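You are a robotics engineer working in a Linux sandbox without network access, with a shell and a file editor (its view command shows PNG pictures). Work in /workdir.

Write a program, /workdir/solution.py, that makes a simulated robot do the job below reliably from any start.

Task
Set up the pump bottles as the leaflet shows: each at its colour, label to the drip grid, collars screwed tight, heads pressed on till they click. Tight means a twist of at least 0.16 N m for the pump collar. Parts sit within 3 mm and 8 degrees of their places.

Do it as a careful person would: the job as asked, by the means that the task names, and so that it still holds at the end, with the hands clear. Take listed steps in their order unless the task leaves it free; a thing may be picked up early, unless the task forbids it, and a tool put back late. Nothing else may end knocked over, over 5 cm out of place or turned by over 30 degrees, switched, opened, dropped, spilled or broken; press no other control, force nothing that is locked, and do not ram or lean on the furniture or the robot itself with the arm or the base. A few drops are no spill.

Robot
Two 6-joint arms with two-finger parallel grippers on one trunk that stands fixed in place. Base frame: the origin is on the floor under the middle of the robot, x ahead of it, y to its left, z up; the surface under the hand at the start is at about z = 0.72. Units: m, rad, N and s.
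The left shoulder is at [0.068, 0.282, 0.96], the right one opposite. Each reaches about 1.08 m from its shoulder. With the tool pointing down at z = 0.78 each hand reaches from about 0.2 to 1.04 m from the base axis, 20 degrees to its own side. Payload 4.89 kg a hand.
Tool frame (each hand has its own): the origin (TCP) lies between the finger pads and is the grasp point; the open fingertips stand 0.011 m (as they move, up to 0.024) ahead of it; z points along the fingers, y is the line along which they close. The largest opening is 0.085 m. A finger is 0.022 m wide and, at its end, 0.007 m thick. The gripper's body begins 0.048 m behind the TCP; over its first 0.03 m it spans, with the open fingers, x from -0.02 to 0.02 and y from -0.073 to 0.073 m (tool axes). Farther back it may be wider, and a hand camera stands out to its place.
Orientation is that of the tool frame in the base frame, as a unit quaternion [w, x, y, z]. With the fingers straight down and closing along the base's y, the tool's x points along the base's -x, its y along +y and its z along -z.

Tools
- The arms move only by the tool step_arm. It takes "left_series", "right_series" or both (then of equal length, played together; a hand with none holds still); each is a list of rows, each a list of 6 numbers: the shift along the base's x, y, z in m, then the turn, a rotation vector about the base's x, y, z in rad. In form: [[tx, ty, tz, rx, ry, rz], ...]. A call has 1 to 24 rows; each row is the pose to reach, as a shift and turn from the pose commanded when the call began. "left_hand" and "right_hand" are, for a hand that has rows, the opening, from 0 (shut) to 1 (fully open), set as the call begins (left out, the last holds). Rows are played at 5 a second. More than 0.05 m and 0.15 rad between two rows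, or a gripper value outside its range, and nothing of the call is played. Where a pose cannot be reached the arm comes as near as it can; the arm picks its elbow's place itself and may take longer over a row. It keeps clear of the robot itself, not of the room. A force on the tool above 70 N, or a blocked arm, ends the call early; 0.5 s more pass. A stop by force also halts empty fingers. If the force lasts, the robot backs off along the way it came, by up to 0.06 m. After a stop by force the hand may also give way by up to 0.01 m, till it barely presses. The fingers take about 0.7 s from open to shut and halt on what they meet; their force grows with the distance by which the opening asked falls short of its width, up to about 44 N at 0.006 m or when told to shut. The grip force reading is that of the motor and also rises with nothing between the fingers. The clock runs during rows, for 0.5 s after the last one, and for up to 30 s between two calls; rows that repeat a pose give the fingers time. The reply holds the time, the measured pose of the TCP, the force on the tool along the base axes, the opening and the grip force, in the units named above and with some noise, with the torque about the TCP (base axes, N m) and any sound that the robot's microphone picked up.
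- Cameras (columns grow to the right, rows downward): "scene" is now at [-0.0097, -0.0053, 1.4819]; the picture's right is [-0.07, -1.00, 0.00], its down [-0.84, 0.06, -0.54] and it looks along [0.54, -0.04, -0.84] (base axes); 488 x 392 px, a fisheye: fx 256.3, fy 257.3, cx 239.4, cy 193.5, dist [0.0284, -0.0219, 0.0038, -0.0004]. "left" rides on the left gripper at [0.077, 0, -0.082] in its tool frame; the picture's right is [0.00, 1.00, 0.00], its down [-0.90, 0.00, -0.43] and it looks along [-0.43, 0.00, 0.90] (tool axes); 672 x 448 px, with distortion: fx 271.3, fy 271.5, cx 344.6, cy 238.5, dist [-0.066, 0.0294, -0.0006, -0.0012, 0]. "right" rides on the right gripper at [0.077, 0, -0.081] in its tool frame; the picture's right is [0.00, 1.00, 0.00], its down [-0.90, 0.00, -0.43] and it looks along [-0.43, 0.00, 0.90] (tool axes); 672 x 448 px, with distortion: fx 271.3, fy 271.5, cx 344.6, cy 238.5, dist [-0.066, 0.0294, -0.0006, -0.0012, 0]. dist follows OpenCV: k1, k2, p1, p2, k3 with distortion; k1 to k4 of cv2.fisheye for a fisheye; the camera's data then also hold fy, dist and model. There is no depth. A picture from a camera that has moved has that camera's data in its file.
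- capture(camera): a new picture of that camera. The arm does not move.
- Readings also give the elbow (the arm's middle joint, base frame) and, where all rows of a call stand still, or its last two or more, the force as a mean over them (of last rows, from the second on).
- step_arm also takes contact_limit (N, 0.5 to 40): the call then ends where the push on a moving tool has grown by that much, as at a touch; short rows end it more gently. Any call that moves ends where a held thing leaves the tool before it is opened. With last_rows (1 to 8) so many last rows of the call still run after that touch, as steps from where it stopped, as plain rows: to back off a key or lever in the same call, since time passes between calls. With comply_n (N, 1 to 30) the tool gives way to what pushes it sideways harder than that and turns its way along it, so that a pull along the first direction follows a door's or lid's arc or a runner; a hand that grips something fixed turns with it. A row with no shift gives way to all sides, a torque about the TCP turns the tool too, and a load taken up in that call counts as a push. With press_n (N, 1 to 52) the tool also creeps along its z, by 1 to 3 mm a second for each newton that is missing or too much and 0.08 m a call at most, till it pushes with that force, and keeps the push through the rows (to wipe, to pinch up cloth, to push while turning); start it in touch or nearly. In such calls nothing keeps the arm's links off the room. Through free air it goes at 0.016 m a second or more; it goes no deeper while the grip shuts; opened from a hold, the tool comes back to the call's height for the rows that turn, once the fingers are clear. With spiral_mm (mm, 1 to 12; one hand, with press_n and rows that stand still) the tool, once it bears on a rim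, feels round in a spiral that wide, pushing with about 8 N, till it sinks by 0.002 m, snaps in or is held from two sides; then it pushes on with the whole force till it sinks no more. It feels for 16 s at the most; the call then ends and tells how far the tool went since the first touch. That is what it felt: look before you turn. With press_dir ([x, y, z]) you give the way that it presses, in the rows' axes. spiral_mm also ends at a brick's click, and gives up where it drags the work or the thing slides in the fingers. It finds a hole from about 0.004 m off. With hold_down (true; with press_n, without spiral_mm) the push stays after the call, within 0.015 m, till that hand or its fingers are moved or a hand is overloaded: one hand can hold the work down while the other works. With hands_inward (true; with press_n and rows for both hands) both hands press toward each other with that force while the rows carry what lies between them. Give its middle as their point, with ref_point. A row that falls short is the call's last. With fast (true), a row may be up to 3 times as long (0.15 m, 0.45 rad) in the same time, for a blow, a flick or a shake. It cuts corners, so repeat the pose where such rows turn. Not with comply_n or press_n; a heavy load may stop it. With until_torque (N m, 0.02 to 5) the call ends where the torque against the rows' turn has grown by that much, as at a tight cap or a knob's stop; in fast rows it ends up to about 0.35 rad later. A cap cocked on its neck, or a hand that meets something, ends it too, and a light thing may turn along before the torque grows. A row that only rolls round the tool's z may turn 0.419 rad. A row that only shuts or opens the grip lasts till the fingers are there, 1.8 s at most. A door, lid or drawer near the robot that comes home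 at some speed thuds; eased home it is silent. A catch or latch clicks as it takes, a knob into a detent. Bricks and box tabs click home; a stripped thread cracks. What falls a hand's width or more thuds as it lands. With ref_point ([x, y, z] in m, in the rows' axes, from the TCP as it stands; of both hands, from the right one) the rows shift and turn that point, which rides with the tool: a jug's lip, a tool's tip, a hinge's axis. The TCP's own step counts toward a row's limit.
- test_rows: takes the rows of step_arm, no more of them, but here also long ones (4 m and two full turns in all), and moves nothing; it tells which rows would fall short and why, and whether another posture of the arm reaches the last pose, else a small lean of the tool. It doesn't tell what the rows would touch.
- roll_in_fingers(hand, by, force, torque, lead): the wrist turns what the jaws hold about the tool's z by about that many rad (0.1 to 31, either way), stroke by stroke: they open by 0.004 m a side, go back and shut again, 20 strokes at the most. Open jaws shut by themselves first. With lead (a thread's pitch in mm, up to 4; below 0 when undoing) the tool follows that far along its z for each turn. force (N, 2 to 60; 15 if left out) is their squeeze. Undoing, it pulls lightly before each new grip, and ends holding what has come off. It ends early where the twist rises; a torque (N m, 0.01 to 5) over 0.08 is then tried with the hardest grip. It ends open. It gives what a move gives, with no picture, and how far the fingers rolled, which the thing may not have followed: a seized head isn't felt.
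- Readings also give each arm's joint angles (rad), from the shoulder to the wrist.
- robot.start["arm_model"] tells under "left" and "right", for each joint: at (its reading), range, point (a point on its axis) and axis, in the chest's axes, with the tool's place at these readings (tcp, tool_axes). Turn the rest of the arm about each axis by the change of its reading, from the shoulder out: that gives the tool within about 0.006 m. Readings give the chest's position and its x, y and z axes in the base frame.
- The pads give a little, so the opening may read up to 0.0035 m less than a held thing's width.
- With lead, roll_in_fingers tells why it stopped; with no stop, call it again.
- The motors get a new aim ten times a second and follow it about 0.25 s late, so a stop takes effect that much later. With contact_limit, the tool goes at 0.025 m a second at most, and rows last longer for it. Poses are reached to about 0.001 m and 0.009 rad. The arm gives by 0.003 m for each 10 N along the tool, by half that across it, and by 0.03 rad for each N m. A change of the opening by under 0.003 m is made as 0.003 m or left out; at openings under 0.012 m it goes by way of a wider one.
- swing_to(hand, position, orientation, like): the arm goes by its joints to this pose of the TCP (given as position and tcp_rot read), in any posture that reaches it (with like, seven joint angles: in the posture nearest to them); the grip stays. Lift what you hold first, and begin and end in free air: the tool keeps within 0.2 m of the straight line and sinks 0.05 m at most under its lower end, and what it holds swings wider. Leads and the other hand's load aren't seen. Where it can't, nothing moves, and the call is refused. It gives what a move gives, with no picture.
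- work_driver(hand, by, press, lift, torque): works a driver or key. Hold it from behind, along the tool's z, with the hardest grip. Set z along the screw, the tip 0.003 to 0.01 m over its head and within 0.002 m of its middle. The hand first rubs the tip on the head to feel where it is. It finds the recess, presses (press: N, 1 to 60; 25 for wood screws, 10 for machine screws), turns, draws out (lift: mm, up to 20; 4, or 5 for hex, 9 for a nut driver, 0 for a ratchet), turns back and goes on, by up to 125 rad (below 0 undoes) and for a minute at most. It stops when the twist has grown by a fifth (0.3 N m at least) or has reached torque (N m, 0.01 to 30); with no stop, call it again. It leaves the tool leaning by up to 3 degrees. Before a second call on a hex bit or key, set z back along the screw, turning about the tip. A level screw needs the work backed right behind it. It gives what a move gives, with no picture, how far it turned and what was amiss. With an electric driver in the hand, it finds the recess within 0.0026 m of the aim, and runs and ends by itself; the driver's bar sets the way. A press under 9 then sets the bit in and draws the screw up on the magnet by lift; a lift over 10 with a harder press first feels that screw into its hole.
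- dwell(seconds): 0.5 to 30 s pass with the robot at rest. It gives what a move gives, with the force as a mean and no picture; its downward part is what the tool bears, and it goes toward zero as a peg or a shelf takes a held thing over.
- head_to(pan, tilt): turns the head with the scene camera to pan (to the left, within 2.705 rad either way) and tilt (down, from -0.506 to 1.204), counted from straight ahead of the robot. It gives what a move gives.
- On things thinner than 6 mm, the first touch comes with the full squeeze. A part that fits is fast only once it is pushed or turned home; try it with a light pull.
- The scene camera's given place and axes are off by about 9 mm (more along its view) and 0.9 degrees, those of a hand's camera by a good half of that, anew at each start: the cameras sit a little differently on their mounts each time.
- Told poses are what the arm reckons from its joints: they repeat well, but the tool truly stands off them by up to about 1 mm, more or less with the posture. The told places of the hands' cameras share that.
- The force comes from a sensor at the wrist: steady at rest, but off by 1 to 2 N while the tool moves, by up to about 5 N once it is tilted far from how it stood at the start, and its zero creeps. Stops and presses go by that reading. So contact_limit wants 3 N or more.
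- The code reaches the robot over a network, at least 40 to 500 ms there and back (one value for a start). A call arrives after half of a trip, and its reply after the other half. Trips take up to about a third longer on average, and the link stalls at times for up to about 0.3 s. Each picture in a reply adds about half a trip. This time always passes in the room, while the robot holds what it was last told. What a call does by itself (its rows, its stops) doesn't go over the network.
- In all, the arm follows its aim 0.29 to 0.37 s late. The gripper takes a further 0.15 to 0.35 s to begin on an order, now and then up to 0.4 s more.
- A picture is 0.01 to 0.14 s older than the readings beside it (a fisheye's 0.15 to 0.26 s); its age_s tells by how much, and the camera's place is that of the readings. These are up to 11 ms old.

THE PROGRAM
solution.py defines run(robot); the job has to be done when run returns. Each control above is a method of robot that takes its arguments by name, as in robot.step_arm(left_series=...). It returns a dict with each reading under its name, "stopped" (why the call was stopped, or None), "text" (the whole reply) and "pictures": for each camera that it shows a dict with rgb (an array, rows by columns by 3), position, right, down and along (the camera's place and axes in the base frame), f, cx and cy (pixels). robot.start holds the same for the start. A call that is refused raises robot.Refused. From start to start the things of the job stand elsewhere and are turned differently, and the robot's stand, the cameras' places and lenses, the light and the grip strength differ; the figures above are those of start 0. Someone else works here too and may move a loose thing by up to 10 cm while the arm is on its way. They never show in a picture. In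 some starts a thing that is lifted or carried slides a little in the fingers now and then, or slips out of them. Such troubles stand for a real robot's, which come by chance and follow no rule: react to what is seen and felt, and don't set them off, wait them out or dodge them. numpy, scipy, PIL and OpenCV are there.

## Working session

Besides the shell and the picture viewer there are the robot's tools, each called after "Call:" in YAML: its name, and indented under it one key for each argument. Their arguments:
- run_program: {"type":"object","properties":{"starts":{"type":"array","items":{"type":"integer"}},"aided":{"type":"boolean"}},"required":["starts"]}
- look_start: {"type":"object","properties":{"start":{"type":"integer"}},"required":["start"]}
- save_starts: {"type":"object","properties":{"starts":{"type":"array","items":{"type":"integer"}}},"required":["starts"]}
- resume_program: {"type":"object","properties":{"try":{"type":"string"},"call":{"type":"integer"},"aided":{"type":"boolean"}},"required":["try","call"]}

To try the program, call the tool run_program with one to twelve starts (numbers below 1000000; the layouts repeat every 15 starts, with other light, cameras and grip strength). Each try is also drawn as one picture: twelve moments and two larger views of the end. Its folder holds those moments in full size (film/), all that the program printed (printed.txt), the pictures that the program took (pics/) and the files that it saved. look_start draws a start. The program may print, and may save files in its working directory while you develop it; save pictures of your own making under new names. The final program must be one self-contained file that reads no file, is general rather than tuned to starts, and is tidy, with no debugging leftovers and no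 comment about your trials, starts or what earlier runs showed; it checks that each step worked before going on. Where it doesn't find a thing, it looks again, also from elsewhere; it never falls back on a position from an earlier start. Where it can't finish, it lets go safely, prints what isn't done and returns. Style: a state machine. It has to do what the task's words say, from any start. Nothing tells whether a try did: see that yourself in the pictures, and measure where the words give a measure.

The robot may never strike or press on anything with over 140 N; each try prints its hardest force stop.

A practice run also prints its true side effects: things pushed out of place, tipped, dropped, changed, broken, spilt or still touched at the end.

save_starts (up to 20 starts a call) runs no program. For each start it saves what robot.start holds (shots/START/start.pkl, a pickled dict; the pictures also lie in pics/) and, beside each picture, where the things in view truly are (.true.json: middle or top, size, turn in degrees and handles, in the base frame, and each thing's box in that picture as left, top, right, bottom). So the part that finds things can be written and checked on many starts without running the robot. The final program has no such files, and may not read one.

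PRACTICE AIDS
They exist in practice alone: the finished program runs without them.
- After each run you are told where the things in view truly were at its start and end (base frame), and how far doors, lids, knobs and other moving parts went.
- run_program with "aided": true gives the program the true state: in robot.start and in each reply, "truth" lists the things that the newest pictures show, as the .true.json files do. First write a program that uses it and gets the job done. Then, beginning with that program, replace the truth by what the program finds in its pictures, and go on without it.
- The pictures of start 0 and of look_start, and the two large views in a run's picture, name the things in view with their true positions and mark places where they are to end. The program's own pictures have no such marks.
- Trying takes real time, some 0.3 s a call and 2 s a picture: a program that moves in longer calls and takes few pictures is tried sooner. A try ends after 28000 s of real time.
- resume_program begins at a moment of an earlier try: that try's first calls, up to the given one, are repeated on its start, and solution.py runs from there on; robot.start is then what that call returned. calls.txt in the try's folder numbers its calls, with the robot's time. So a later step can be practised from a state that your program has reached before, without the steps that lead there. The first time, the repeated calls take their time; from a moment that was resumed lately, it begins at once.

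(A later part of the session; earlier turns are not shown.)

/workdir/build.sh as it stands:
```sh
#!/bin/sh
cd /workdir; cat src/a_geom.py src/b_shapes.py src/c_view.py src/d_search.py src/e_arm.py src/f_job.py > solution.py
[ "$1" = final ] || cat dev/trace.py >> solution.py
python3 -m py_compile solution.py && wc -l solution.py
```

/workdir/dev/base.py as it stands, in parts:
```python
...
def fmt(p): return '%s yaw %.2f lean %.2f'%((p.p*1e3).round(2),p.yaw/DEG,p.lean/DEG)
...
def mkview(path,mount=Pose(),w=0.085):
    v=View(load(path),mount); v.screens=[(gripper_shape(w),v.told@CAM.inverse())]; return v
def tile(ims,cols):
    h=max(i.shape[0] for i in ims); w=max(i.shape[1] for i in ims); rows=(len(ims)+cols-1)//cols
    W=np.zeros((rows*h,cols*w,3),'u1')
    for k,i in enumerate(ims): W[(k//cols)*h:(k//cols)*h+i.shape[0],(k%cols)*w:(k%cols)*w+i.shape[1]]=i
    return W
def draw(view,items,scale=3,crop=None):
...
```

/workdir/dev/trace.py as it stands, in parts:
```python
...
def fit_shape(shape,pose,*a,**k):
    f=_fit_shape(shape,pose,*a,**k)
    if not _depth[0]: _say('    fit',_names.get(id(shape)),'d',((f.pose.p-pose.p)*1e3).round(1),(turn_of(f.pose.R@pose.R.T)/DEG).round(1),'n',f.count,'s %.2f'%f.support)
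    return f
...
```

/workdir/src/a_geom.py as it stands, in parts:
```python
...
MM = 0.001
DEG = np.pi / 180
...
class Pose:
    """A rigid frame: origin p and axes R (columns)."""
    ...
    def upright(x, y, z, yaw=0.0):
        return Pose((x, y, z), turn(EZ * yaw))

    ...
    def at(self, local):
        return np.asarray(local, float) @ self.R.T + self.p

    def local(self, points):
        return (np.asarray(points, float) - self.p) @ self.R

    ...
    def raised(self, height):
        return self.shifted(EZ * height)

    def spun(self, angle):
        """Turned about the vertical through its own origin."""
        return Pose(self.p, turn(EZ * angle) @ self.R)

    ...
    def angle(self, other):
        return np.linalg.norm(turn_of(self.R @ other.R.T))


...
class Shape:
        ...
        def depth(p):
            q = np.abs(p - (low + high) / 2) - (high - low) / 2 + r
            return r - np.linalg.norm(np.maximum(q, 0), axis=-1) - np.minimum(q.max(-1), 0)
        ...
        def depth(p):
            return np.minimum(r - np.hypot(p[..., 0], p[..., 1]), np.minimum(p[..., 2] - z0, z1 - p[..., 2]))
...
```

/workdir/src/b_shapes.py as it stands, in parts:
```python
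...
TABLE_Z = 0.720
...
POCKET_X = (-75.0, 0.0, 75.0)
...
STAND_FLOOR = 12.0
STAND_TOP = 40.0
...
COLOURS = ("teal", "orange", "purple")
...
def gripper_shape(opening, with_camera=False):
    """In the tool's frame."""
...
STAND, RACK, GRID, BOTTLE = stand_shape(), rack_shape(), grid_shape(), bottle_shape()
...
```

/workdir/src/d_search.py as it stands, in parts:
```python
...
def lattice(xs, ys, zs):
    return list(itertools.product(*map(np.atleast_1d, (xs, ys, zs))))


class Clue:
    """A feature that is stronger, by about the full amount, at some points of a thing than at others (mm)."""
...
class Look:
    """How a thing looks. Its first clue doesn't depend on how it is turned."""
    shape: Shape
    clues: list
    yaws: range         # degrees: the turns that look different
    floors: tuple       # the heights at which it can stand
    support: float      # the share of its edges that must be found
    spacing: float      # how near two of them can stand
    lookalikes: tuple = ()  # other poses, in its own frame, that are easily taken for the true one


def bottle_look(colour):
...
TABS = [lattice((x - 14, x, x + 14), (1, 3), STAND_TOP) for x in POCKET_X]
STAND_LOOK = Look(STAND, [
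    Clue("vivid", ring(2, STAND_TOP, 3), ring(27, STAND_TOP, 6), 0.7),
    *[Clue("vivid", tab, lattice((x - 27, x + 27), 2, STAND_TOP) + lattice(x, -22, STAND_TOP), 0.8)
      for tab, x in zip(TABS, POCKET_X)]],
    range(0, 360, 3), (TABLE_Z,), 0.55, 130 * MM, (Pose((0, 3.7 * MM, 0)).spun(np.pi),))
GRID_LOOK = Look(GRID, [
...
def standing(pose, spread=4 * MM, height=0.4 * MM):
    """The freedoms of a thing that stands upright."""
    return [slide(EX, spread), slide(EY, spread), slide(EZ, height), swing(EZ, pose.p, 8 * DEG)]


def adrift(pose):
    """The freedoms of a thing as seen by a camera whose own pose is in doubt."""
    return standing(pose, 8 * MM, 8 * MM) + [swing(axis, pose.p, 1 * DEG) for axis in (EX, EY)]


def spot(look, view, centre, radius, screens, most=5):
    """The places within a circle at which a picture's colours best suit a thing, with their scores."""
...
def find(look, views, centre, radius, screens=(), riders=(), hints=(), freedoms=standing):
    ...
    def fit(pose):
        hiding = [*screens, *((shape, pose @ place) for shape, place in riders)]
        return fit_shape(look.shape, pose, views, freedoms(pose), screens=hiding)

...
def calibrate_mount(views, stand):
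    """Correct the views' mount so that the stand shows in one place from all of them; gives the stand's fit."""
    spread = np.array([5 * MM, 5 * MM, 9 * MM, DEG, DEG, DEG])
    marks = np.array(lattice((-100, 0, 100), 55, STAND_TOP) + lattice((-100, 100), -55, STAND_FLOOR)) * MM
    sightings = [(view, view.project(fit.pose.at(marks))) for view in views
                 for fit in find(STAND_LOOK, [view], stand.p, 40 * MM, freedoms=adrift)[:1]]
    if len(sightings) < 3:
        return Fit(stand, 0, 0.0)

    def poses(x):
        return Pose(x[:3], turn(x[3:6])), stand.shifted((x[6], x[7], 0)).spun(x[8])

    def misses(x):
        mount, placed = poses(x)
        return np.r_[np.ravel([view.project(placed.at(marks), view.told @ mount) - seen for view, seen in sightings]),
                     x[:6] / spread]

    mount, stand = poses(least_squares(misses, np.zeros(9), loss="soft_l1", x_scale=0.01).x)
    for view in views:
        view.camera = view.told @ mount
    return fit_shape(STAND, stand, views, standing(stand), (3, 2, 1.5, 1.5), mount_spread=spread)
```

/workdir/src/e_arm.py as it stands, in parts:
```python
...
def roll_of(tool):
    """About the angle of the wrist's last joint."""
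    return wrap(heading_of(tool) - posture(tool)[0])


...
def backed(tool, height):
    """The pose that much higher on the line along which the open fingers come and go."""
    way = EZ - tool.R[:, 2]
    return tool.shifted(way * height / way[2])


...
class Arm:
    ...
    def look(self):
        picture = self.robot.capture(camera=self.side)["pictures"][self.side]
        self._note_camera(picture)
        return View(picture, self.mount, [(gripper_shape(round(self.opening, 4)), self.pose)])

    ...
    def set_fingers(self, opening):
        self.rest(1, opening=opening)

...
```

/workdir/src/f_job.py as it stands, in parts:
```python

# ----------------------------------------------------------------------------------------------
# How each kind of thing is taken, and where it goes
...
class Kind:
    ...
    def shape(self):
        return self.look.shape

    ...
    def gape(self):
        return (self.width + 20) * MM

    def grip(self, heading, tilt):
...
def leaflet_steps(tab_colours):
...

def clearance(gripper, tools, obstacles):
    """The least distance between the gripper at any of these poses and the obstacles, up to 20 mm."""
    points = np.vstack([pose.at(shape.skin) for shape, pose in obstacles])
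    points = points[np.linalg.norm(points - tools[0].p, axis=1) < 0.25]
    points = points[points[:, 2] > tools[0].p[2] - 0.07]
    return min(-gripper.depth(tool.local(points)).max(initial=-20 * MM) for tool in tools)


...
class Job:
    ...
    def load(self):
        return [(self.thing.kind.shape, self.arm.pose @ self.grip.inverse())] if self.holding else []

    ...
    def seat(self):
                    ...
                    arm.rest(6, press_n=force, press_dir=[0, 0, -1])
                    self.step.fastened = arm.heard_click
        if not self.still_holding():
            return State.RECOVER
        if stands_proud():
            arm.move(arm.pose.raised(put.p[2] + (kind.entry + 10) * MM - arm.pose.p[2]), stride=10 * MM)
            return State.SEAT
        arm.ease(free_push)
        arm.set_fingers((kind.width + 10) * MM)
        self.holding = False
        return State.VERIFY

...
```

```bash
cd /workdir && ls runs/014_start0; head -60 runs/014_start0/trace.txt | cut -c1-220
```

```text
calls.txt
film
film.png
pics
printed.txt
solution.py
trace.txt
PARK 1 
  #1 t3 r13   [ 350.2 -550.  1100. ] j-0.85 F [-0.5, -0.5, -0.6] Tz 0.01 o85.1 
SURVEY 1 
  #2 t6 r10 o=85  [ 637.6  470.8 1079.6] j-0.24 F [0.0, 0.5, 0.4] Tz -0.01 o85.1 
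  #3 look
  #4 t10 r12 o=85  [ 585.9  175.3 1080.5] j-0.23 F [0.3, 0.5, -0.1] Tz 0.00 o85.1 
  #5 look
  #6 t14 r12 o=85  [ 393.1  -55.7 1079.8] j-0.24 F [0.2, 0.4, 0.2] Tz 0.01 o85.1 
  #7 look
  #8 t18 r9 o=85  [ 506.1 -219.  1079.2] j-0.18 F [-0.6, 1.0, 1.5] Tz -0.01 o85.1 
  #9 look
  #10 t22 r15 o=85  [ 767.2   90.3 1079.9] j-0.18 F [-0.9, 1.0, 1.3] Tz -0.01 o85.1 
  #11 look
  #12 t27 r15 o=85  [ 837.3  488.2 1080.4] j-0.18 F [-0.8, 0.7, 0.6] Tz -0.04 o85.1 
  #13 look
    find STAND 1.5s [726.1 119.  722. ] y-105.1 l0.7 n611 s0.86
    find STAND 1.0s [718.3 119.3 726. ] y-104.2 l3.4 n611 s0.67
    find STAND 0.7s [719.4 117.3 718.3] y-104.9 l0.8 n609 s0.88
    find STAND 0.8s 
    find STAND 1.1s [721.6 115.5 719.1] y-105.0 l1.1 n505 s0.87
    find STAND 1.0s 
CALIBRATE 1 
  #14 t38 r15   [721.1 121.  892.4] j1.20 F [0.0, 0.5, 0.3] Tz 0.01 o85.1 
  #15 look
  #16 t42 r16   [663.5 133.2 880.5] j-0.02 F [-1.4, 1.5, 2.2] Tz -0.07 o85.1 
  #17 look
  #18 t47 r14   [720.6 113.7 892.6] j-1.14 F [-0.4, 0.7, 0.2] Tz -0.01 o85.1 
  #19 look
  #20 t51 r14   [747.8 110.3 888.9] j-0.02 F [0.6, -0.2, -0.6] Tz 0.00 o85.1 
  #21 look
    find STAND 0.3s [726.4 118.3 721.2] y-105.2 l0.8 n611 s0.86
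    find STAND 0.5s [718.6 118.6 724.3] y-105.1 l2.4 n611 s0.66
    find STAND 0.4s [711.9 116.1 723.7] y-106.2 l2.7 n610 s0.70
    find STAND 0.0s 
    find STAND 0.3s [721.6 115.5 719.1] y-105.0 l1.1 n505 s0.87
    find STAND 0.0s 
    find STAND 0.4s [718.5 122.8 719.5] y-105.0 l0.8 n611 s0.84
    find STAND 0.6s [725.2 137.2 720.7] y-105.1 l1.0 n611 s0.58
    find STAND 0.4s [717.8 116.7 719.7] y-105.0 l0.8 n611 s0.82
    find STAND 0.4s [720.3 119.6 718.9] y-105.0 l1.0 n611 s0.80
    fit STAND d [-0.1 -0.2  0.1] [0.  0.  0.1] n 4955 s 0.85
TAKE_STOCK 1 
    find GRID 6.5s [936.  374.5 724.6] y51.2 l0.0 n1202 s0.94
    find BOTTLE 4.2s [1029.   299.7  724.1] y-128.9 l0.0 n629 s0.75
    find BOTTLE 3.2s [983.7 242.9 724.3] y-128.8 l0.0 n522 s0.82
    find BOTTLE 4.3s [1075.   356.4  724. ] y-127.5 l0.0 n743 s0.76
    find INSERT 2.4s [ 604.6 -129.8  813.1] y-0.0 l0.0 n686 s0.76 | [ 559.2 -176.4  813.2] y-0.0 l0.0 n606 s0.72 | [ 513.9 -223.   813. ] y-0.0 l0.0 n519 s0.62
    find COLLAR 1.6s [ 509.9 -116.6  724.1] y-0.0 l0.0 n288 s0.91 | [542.4 -64.6 724. ] y-0.0 l0.0 n252 s0.91 | [ 447.5 -162.   724. ] y-0.0 l0.0 n288 s0.80
    find HEAD 4.1s [ 397.  -113.6  724.1] y-134.5 l0.0 n205 s0.79 | [444.2 -64.3 724.1] y-134.1 l0.0 n203 s0.79 | [491.5 -15.3 724.1] y-133.6 l0.0 n203 s0.79
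CHOOSE 1 
APPROACH 1 drip grid in its frame
LOOK_AROUND 1 drip grid in its frame
  #22 t86 r13 o=85  [924.2 381.9 942.9] j-0.62 F [-0.4, 0.5, -0.1] Tz -0.01 o85.1 
  #23 look
  #24 t90 r14 o=85  [924.6 364.9 942.4] j0.62 F [0.2, 1.0, 0.1] Tz -0.01 o85.1 
  #25 look
    fit STAND d [0. 0. 0.] [0. 0. 0.] n 0 s 0.00
    find STAND 0.0s 
    find GRID 1.6s [936.6 375.4 724.1] y51.1 l0.0 n608 s0.83
CHOOSE 2 drip grid in its frame
```

```bash
cd /workdir && python3 - <<'E'
s=open('src/f_job.py').read()
a=s.index('def clearance(');b=s.index('# ------',a)
s=s[:a]+'''def clearance(opening, tool, obstacles):
    """The least room, up to 20 mm, between the obstacles and the gripper on its way to a pose and from it."""
    gripper = gripper_shape(opening, True)
    points = np.vstack([pose.at(shape.skin) for shape, pose in obstacles])
    points = points[points[:, 2] > tool.at(gripper.skin)[:, 2].min()]
    points = points[np.linalg.norm(points - tool.p, axis=1) < 0.25]
    way = (tool, backed(tool, 0.03), backed(tool, 0.06), tool.raised(0.04))
    return min(-gripper.depth(pose.local(points)).max(initial=-20 * MM) for pose in way)


def plan_grip(thing, seat, obstacles, shunned):
    """The best way to take a thing to its seat: its pose, turned as it will be seated, and the grip."""
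    kind = thing.kind
    choices = []
    for spin in np.arange(0, 360, max(kind.period, 15)):
        for (h, heading), (t, tilt) in itertools.product(enumerate(kind.headings), enumerate(kind.tilts)):
            pose, grip = thing.pose.spun(spin * DEG), kind.grip(heading * DEG, tilt * DEG)
            take, put = pose @ grip, seat @ grip
            if all(map(reachable, (take, take.raised(kind.lift * MM), put, put.raised((kind.entry + 10) * MM)))):
                cost = 0.4 * h + 0.5 * t + abs(roll_of(take)) + 3 * sum(take.angle(other) < 0.4 for other in shunned)
                choices.append((cost, pose, grip))
    best = (np.inf, None, None)
    for cost, pose, grip in sorted(choices, key=lambda choice: choice[0]):
        if cost > best[0]:
            break
        room = clearance(kind.gape, pose @ grip, obstacles)
        cost += max(12 - room / MM, 0) ** 2 / 8
        if room > 0 and cost < best[0] and clearance(kind.slack, seat @ grip, obstacles) > 1 * MM:
            best = (cost, pose, grip)
    return best[1:]


'''+s[b:]
s=s.replace('''        return (self.width + 20) * MM
''','''        """The opening with which the fingers come."""
        return (self.width + 20) * MM

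    @property
    def slack(self):
        """The opening with which they let go."""
        return (self.width + 10) * MM
''')
s=s.replace("arm.set_fingers((kind.width + 10) * MM)","arm.set_fingers(kind.slack)")
open('src/f_job.py','w').write(s)
E
cat > dev/t15.py <<'E'
exec(open('/workdir/dev/base.py').read())
ps=sorted(glob.glob('runs/014_start0/pics/*left.png'))[1:11]
S=Pose.upright(.717,.12,.72,-105*DEG)
for k in (0,1,2,7):
    v=mkview(ps[k])
    for sc,p in spot(STAND_LOOK,v,(0.7261,0.119),0.04,())[:3]:
        print(k,'%.2f'%sc,fmt(p),[ '%.2f'%fit_shape(STAND,p,[v],adrift(p),r).support for r in ((5,3,2,1.5),(8,5,3,2,1.5),(5,5,3,2,1.5),(10,7,5,3,2,1.5))],'%.2f'%fit_shape(STAND,fit_shape(STAND,p,[v],standing(p),(6,4)).pose,[v],adrift(p)).support)
E
python3 dev/t15.py
```

```text
0 2.78 [724.1 117.  720. ] yaw -105.00 lean 0.00 ['0.87', '0.87', '0.87', '0.87'] 0.86
0 0.47 [720.1 133.  720. ] yaw -105.00 lean 0.00 ['0.46', '0.46', '0.46', '0.56'] 0.46
0 0.07 [724.1 101.  720. ] yaw 75.00 lean 0.00 ['0.44', '0.40', '0.44', '0.32'] 0.38
1 2.79 [720.1 117.  720. ] yaw -105.00 lean 0.00 ['0.87', '0.87', '0.87', '0.87'] 0.87
1 0.13 [722.1 133.  720. ] yaw -108.00 lean 0.00 ['0.41', '0.41', '0.41', '0.87'] 0.59
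1 0.09 [714.1 103.  720. ] yaw -105.00 lean 0.00 ['0.39', '0.55', '0.40', '0.55'] 0.56
2 2.74 [716.1 115.  720. ] yaw 75.00 lean 0.00 ['0.35', '0.37', '0.37', '0.37'] 0.37
2 0.28 [702.1 109.  720. ] yaw -105.00 lean 0.00 ['0.47', '0.44', '0.44', '0.50'] 0.41
2 0.09 [710.1 129.  720. ] yaw -105.00 lean 0.00 ['0.39', '0.50', '0.44', '0.46'] 0.49
7 2.67 [716.1 117.  720. ] yaw -105.00 lean 0.00 ['0.52', '0.91', '0.53', '0.91'] 0.92
7 0.24 [712.1 133.  720. ] yaw -105.00 lean 0.00 ['0.28', '0.29', '0.28', '0.29'] 0.29
7 0.13 [708.1 103.  720. ] yaw -99.00 lean 0.00 ['0.23', '0.26', '0.24', '0.29'] 0.27
```

```bash
cd /workdir && python3 - <<'E'
s=open('src/d_search.py').read()
s=s.replace('''      for tab, x in zip(TABS, POCKET_X)]],
    range(0, 360, 3), (TABLE_Z,), 0.55, 130 * MM, (Pose((0, 3.7 * MM, 0)).spun(np.pi),))''','''      for tab, x in zip(TABS, POCKET_X)],
    Clue("dark", lattice(POCKET_X, (22, 42), STAND_TOP), lattice(POCKET_X, (-38, -48), STAND_FLOOR), 0.3, needed=False)],
    range(0, 360, 2), (TABLE_Z,), 0.6, 130 * MM, (Pose((0, 3.7 * MM, 0)).spun(np.pi),), (8, 5, 3, 2, 1.5))''')
s=s.replace('''that are easily taken for the true one
''','''that are easily taken for the true one
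    reaches: tuple = (5, 3, 2, 1.5)     # pixels: how far from where it was spotted its edges are sought
''')
s=s.replace("fit_shape(look.shape, pose, views, freedoms(pose), screens=hiding)","fit_shape(look.shape, pose, views, freedoms(pose), look.reaches, hiding)")
s=s.replace("40 * MM, freedoms=adrift)[:1]]","40 * MM, freedoms=adrift)[:1] if fit.support > 0.7]")
open('src/d_search.py','w').write(s)
E
python3 dev/t15.py | awk 'NR%3==1'; ./build.sh
```

```text
0 4.18 [724.1 117.  720. ] yaw -104.00 lean 0.00 ['0.86', '0.86', '0.87', '0.86'] 0.87
1 4.19 [720.1 117.  720. ] yaw -104.00 lean 0.00 ['0.87', '0.86', '0.87', '0.87'] 0.86
2 4.08 [712.1 117.  720. ] yaw -104.00 lean 0.00 ['0.70', '0.87', '0.70', '0.87'] 0.87
7 4.01 [716.1 117.  720. ] yaw -104.00 lean 0.00 ['0.61', '0.91', '0.91', '0.91'] 0.91
1469 solution.py
```

Call:
run_program:
  starts: [0]

```text
start 0: the program ran to its end; ended at 556 s after 219 calls; force stops 0; side effects: none; picture: runs/015_start0/film.png
truly, at the start (base frame, m): bamboo bottle stand middle [0.717, 0.12, 0.74], turned -105.0 degrees; teal bottle middle [1.03, 0.301, 0.781], turned -129.0 degrees; pump insert middle [0.604, -0.129, 0.786], turned -134.0 degrees; orange bottle middle [0.984, 0.244, 0.781], turned -129.0 degrees; pump insert middle [0.559, -0.176, 0.786], turned -134.0 degrees; purple bottle middle [1.075, 0.357, 0.781], turned -129.0 degrees; pump insert middle [0.513, -0.222, 0.786], turned -134.0 degrees; drip grid middle [0.936, 0.376, 0.731], turned -129.0 degrees; pump collar middle [0.542, -0.064, 0.732], turned -134.0 degrees; pump head middle [0.485, -0.009, 0.733], turned -134.0 degrees; pump collar middle [0.509, -0.116, 0.732], turned 106.0 degrees; pump head middle [0.437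, -0.057, 0.733], turned -134.0 degrees; pump collar middle [0.447, -0.162, 0.732], turned -134.0 degrees; pump head middle [0.39, -0.106, 0.733], turned -134.0 degrees; pump parts tray middle [0.498, -0.116, 0.766], turned -134.0 degrees
truly, at the end (base frame, m): bamboo bottle stand middle [0.717, 0.12, 0.74], turned -105.0 degrees; teal bottle middle [0.767, 0.184, 0.789], turned -106.0 degrees; pump insert middle [0.605, -0.129, 0.786], turned -133.0 degrees; orange bottle middle [0.748, 0.112, 0.789], turned -106.0 degrees; pump insert middle [0.559, -0.176, 0.786], turned -134.0 degrees; purple bottle middle [0.728, 0.039, 0.789], turned -106.0 degrees; pump insert middle [0.514, -0.222, 0.786], turned -134.0 degrees; drip grid middle [0.675, 0.132, 0.739], turned -106.0 degrees; pump collar middle [0.542, -0.064, 0.732], turned -134.0 degrees; pump head middle [0.485, -0.009, 0.733], turned -134.0 degrees; pump collar middle [0.509, -0.116, 0.732], turned 106.0 degrees; pump head middle [0.437, -0.057, 0.733], turned -134.0 degrees; pump collar middle [0.447, -0.162, 0.732], turned -134.0 degrees; pump head middle [0.39, -0.106, 0.733], turned -134.0 degrees; pump parts tray middle [0.498, -0.116, 0.766], turned -134.0 degrees; pump bottle leaflet middle [0.92, -0.138, 0.853], turned -135.0 degrees
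Not done: insert in the teal bottle; insert in the orange bottle; insert in the purple bottle; collar tight on the teal bottle; collar tight on the orange bottle; collar tight on the purple bottle; head clicked onto the teal bottle; head clicked onto the orange bottle; head clicked onto the purple bottle
```

```bash
cd /workdir; sed -n '/^CHOOSE/,$p' runs/015_start0/trace.txt | cut -c1-170 | awk '/insert in/{c++} c<=16' | sed -n '1,62p'; echo ...; sed -n '/APPROACH 1 insert/,$p' runs/015_start0/trace.txt | cut -c1-200 | head -50
```

```text
CHOOSE 1 
APPROACH 1 drip grid in its frame
    plan 0.1s [936.  374.6 724.6] y-128.8 l0.0 heading 51 tilt 0 stretch 0.768
  #22 t84 r14 o=56  [935.8 374.2 895.1] j0.79 F [-0.2, 0.5, 0.1] Tz 0.00 o56.4 
  #23 look
    find GRID 1.0s [936.5 375.1 724.7] y-128.9 l0.0 n302 s0.82
GRASP 1 drip grid in its frame
  #24 t88 r5   [937.2 375.5 771.2] j0.79 F [0.2, 0.7, 0.0] Tz 0.00 o56.4 
  #25 t90 r6  conta=5 [937.4 375.7 754.7] j0.79 F [0.2, 0.8, 0.4] Tz 0.03 o56.4 
  #26 look
    fit GRID d [ 0.2  0.7 -0.4] [ 0.  0. -0.] n 604 s 0.83
  #27 t92 r3   [936.2 375.6 753.6] j0.79 F [-0.1, 0.2, 0.4] Tz 0.01 o56.4 
  #28 t94 r1 o=0  [936.2 375.7 753.8] j0.79 F [-0.4, -0.3, 1.3] Tz 0.04 o35.9 
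  #29 t96 r3   [936.7 376.1 783.4] j0.79 F [0.0, 0.6, -0.6] Tz 0.00 o35.9 
CARRY 1 drip grid in its frame
  #30 t100 r15   [676.2 131.7 899.2] j1.55 F [0.0, 0.6, -0.2] Tz 0.00 o35.9 
  #31 look
    fit GRID d [0.5 0.9 0.3] [ 0.  -0.1 -0. ] n 291 s 0.94
    fit GRID d [0.4 0.8 0.4] [ 0.1 -0.1 -0. ] n 291 s 0.95
    fit STAND d [ 0.  -0.3 -0. ] [0.  0.  0.1] n 224 s 1.00
SEAT 1 drip grid in its frame
  #32 t103 r6   [674.7 130.4 776.9] j1.55 F [0.0, 0.6, -0.4] Tz 0.01 o35.9 
  #33 look
    fit GRID d [ 0.  -0.   0.1] [ 0.  -0.1 -0. ] n 291 s 0.93
    fit GRID d [ 0.  -0.   0.1] [ 0. -0. -0.] n 291 s 0.92
    fit STAND d [ 0.1  0.7 -0.2] [ 0.  0. -0.] n 234 s 0.81
  #34 t105 r4   [675.8 131.6 769. ] j1.54 F [0.2, 0.6, -0.1] Tz 0.01 o35.9 
  #35 t107 r8  conta=4 [675.3 131.2 763. ] j1.54 F [0.1, 0.7, -0.5] Tz 0.00 o35.9 stopped in row 6 (left hand): the force on the tool changed by as much as was asked; the
  #36 t109 r1 o=46  [675.3 131.1 763.1] j1.54 F [0.1, 0.7, 0.3] Tz -0.01 o46.0 
VERIFY 1 drip grid in its frame
  #37 t110 r3   [675.5 131.3 808. ] j1.54 F [-0.3, 0.4, -0.3] Tz -0.02 o46.0 
  #38 t113 r5 o=85  [675.5 131.4 807.9] j1.54 F [-0.2, 0.5, -0.5] Tz 0.00 o84.7 
  #39 look
    fit STAND d [-0.1 -0.  -0.2] [ 0.  0. -0.] n 561 s 0.77
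    fit GRID d [ 0.2 -0.2  0.2] [-0.1  0.1 -0.2] n 302 s 0.98
    fit GRID d [ 0.2 -0.2 -4.1] [ 0.1 -0.  -0.2] n 302 s 0.77
    fit GRID d [-0.6 -0.  -0.9] [ 0.2 -0.1 -0.2] n 302 s 0.38
CHOOSE 1 drip grid in its frame
APPROACH 1 orange bottle at its tab
    plan 0.1s [983.7 243.  724.3] y-128.8 l0.0 heading 1 tilt 20 stretch 0.755
  #40 t118 r18 o=44  [971.7 243.3 894.5] j0.07 F [-1.5, 1.5, 0.6] Tz -0.08 o44.8 
  #41 look
    find BOTTLE 0.5s [984.5 243.6 724.4] y-129.2 l0.0 n245 s0.85
GRASP 1 orange bottle at its tab
  #42 t121 r2   [973.7 243.1 880.3] j0.07 F [-1.7, 1.4, 0.8] Tz -0.06 o44.8 
  #43 t124 r9  conta=5 [979.3 243.2 850.4] j0.07 F [-1.3, 1.5, 1.6] Tz -0.06 o44.8 
  #44 look
    fit BOTTLE d [-0.1 -0.   0.3] [0.  0.  0.1] n 476 s 0.88
  #45 t127 r1 o=0  [979.3 243.6 850.4] j0.06 F [-1.5, 1.4, 1.3] Tz -0.08 o23.6 
  #46 t128 r3   [979.3 243.6 880. ] j0.06 F [-1.2, 1.7, 0.6] Tz -0.10 o23.6 
CARRY 1 orange bottle at its tab
  #47 t132 r13   [743.7 108.9 995.4] j0.72 F [-0.9, 2.0, 0.3] Tz -0.11 o23.6 
  #48 look
    fit BOTTLE d [ 0.7 -0.5  0.3] [-0.1  0.   0.3] n 189 s 0.77
    fit BOTTLE d [ 0.6 -0.5  0.5] [-0.1  0.1  0.3] n 189 s 0.78
    fit STAND d [-0.1 -0.9 -0. ] [ 0.  0. -0.] n 389 s 0.79
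SEAT 1 orange bottle at its tab
  #49 t135 r5   [742.6 109.3 894.9] j0.72 F [-0.6, 1.6, 1.1] Tz -0.08 o23.6 
  #50 look
    fit BOTTLE d [-0.4 -0.4  0. ] [-0.1  0.2 -0.3] n 189 s 0.76
    fit BOTTLE d [-0.8 -0.5  0.7] [-0.2  0.2 -0.1] n 188 s 0.81
    fit STAND d [ 0.3  0.3 -0.1] [0. 0. 0.] n 369 s 0.82
...
APPROACH 1 insert in the teal bottle
    plan 0.1s [ 604.6 -129.8  813.1] y-120.0 l0.0 heading -30 tilt 0 stretch 0.674
  #95 t226 r13 o=34  [ 604.  -129.3  902. ] j0.09 F [-0.1, 0.6, 0.1] Tz 0.00 o34.0 
  #96 look
    find INSERT 0.1s [ 604.9 -129.6  813.1] y-120.0 l0.0 n128 s0.82
GRASP 1 insert in the teal bottle
  #97 t228 r2   [ 604.7 -129.5  877.5] j0.09 F [0.2, 0.2, -0.2] Tz 0.01 o34.0 
  #98 t231 r10  conta=5 [ 604.9 -129.4  841.6] j0.09 F [0.1, 0.2, 0.0] Tz 0.02 o34.0 
  #99 look
    fit INSERT d [0.  0.2 0.2] [ 0.  0. -0.] n 281 s 0.82
  #100 t233 r1 o=0  [ 604.9 -129.5  841.7] j0.09 F [0.4, 0.1, 0.0] Tz 0.02 o13.7 
  #101 t235 r7   [ 605.  -129.2  936.9] j0.09 F [0.0, 0.5, -0.5] Tz 0.00 o13.7 
CARRY 1 insert in the teal bottle
  #102 t239 r14   [767.8 183.7 989.2] j-0.12 F [-0.5, 0.2, 0.5] Tz 0.00 o13.7 
  #103 look
    fit INSERT d [ 0.1 -0.2  0. ] [-0.1  0.  -0. ] n 110 s 0.83
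    fit INSERT d [ 1.1 -0.4 -1. ] [-0.3 -0.7 -0. ] n 110 s 0.88
    fit STAND d [-0.3 -0.4 -0. ] [ 0.   0.  -0.1] n 313 s 0.46
    find STAND 1.6s 
SURVEY 1 insert in the teal bottle
  #104 t245 r14   [ 637.4  471.1 1080. ] j-0.24 F [0.1, 0.1, 0.2] Tz 0.01 o13.7 
  #105 look
  #106 t249 r12   [ 585.8  174.5 1079.8] j-0.23 F [-0.2, 0.8, -0.4] Tz 0.02 o13.7 
  #107 look
  #108 t253 r12   [ 392.1  -55.3 1080.2] j-0.23 F [0.0, 0.7, -0.3] Tz 0.02 o13.7 
  #109 look
  #110 t256 r9   [ 506.6 -218.8 1079.7] j-0.18 F [-0.6, 1.2, 1.4] Tz -0.02 o13.7 
  #111 look
  #112 t261 r15   [ 766.6   90.8 1079.9] j-0.18 F [-1.1, 1.3, 1.1] Tz -0.04 o13.7 
  #113 look
  #114 t266 r15   [ 836.7  487.9 1080.3] j-0.18 F [-1.0, 1.0, 0.6] Tz -0.05 o13.7 
  #115 look
    find STAND 1.6s [716.9 119.8 720. ] y-105.1 l0.0 n287 s0.73
    find STAND 0.4s 
    find STAND 1.4s [717.4 119.5 720.1] y-105.2 l0.0 n242 s0.71
    find STAND 1.1s 
    find STAND 1.5s [716.9 119.8 719.9] y-105.1 l0.0 n274 s0.65
    find STAND 0.4s 
CARRY 2 insert in the teal bottle
  #116 t276 r13   [766.9 184.  989.1] j-0.12 F [0.0, 0.9, 0.0] Tz 0.00 o13.7 
  #117 look
    fit INSERT d [ 0. -0. -0.] [ 0. -0.  0.] n 110 s 0.82
    fit INSERT d [ 1.2 -0.3 -1. ] [-0.2 -0.9  0. ] n 110 s 0.87
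    fit STAND d [-0.1  0.  -0.1] [0.  0.  0.1] n 299 s 0.50
    find STAND 1.5s 
SURVEY 2 insert in the teal bottle
  #118 t283 r17   [ 620.7  570.3 1079.7] j-0.24 F [-0.2, -0.1, -0.6] Tz 0.02 o13.7 
  #119 look
  #120 t287 r12   [ 620.4  270.4 1079.8] j-0.23 F [-0.1, 1.1, 0.2] Tz 0.00 o13.7 
  #121 look
```

```bash
cd /workdir && ls runs/015_start0/pics | grep left.png | sed -n '24,36p' | tr '\n' ' '; cat > dev/t16.py <<'E'
exec(open('/workdir/dev/base.py').read()); exec(open('/workdir/src/f_job.py').read())
mp,mR,sp,sR=pickle.load(open('/tmp/mo0.pkl','rb')); S=Pose(sp,sR)
st=leaflet_steps(COLOURS)
ims=[]
for f,w in ((sys.argv[1],0.0137),(sys.argv[2],0.085)):
    v=mkview(f'runs/015_start0/pics/{f}_left.png',Pose(mp,mR),w)
    scr=[(s.kind.shape,S@s.seat) for s in st[:4]]
    fit=fit_shape(STAND,S,[v],standing(S),screens=scr); print(fit.support,fit.count)
    ims.append(draw(v,[(STAND,fit.pose,scr)],scale=2))
cv2.imwrite('/tmp/m.png',tile(ims,1)[...,::-1])
E
```

```text
084_left.png 086_left.png 095_left.png 097_left.png 101_left.png 105_left.png 108_left.png 116_left.png 118_left.png 122_left.png 126_left.png 129_left.png 131_left.png 
```

```bash
cd /workdir && cat >> dev/base.py <<'E'
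def runpic(run,call):
    """picture file of the look with this call number in the trace"""
    d=glob.glob(f'/workdir/runs/{run}*')[0]
    looks=[int(l.split()[0][1:]) for l in open(d+'/trace.txt') if l.rstrip().endswith(' look')]
    return sorted(glob.glob(d+'/pics/*left.png'),key=lambda p:int(os.path.basename(p).split('_')[0]))[1:][looks.index(int(call))]
E
sed -i "s#f'runs/015_start0/pics/{f}_left.png'#runpic('015',f)#" dev/t16.py; python3 dev/t16.py 103 94
```

```text
0.47904191616766467 334
0.583941605839416 274
```

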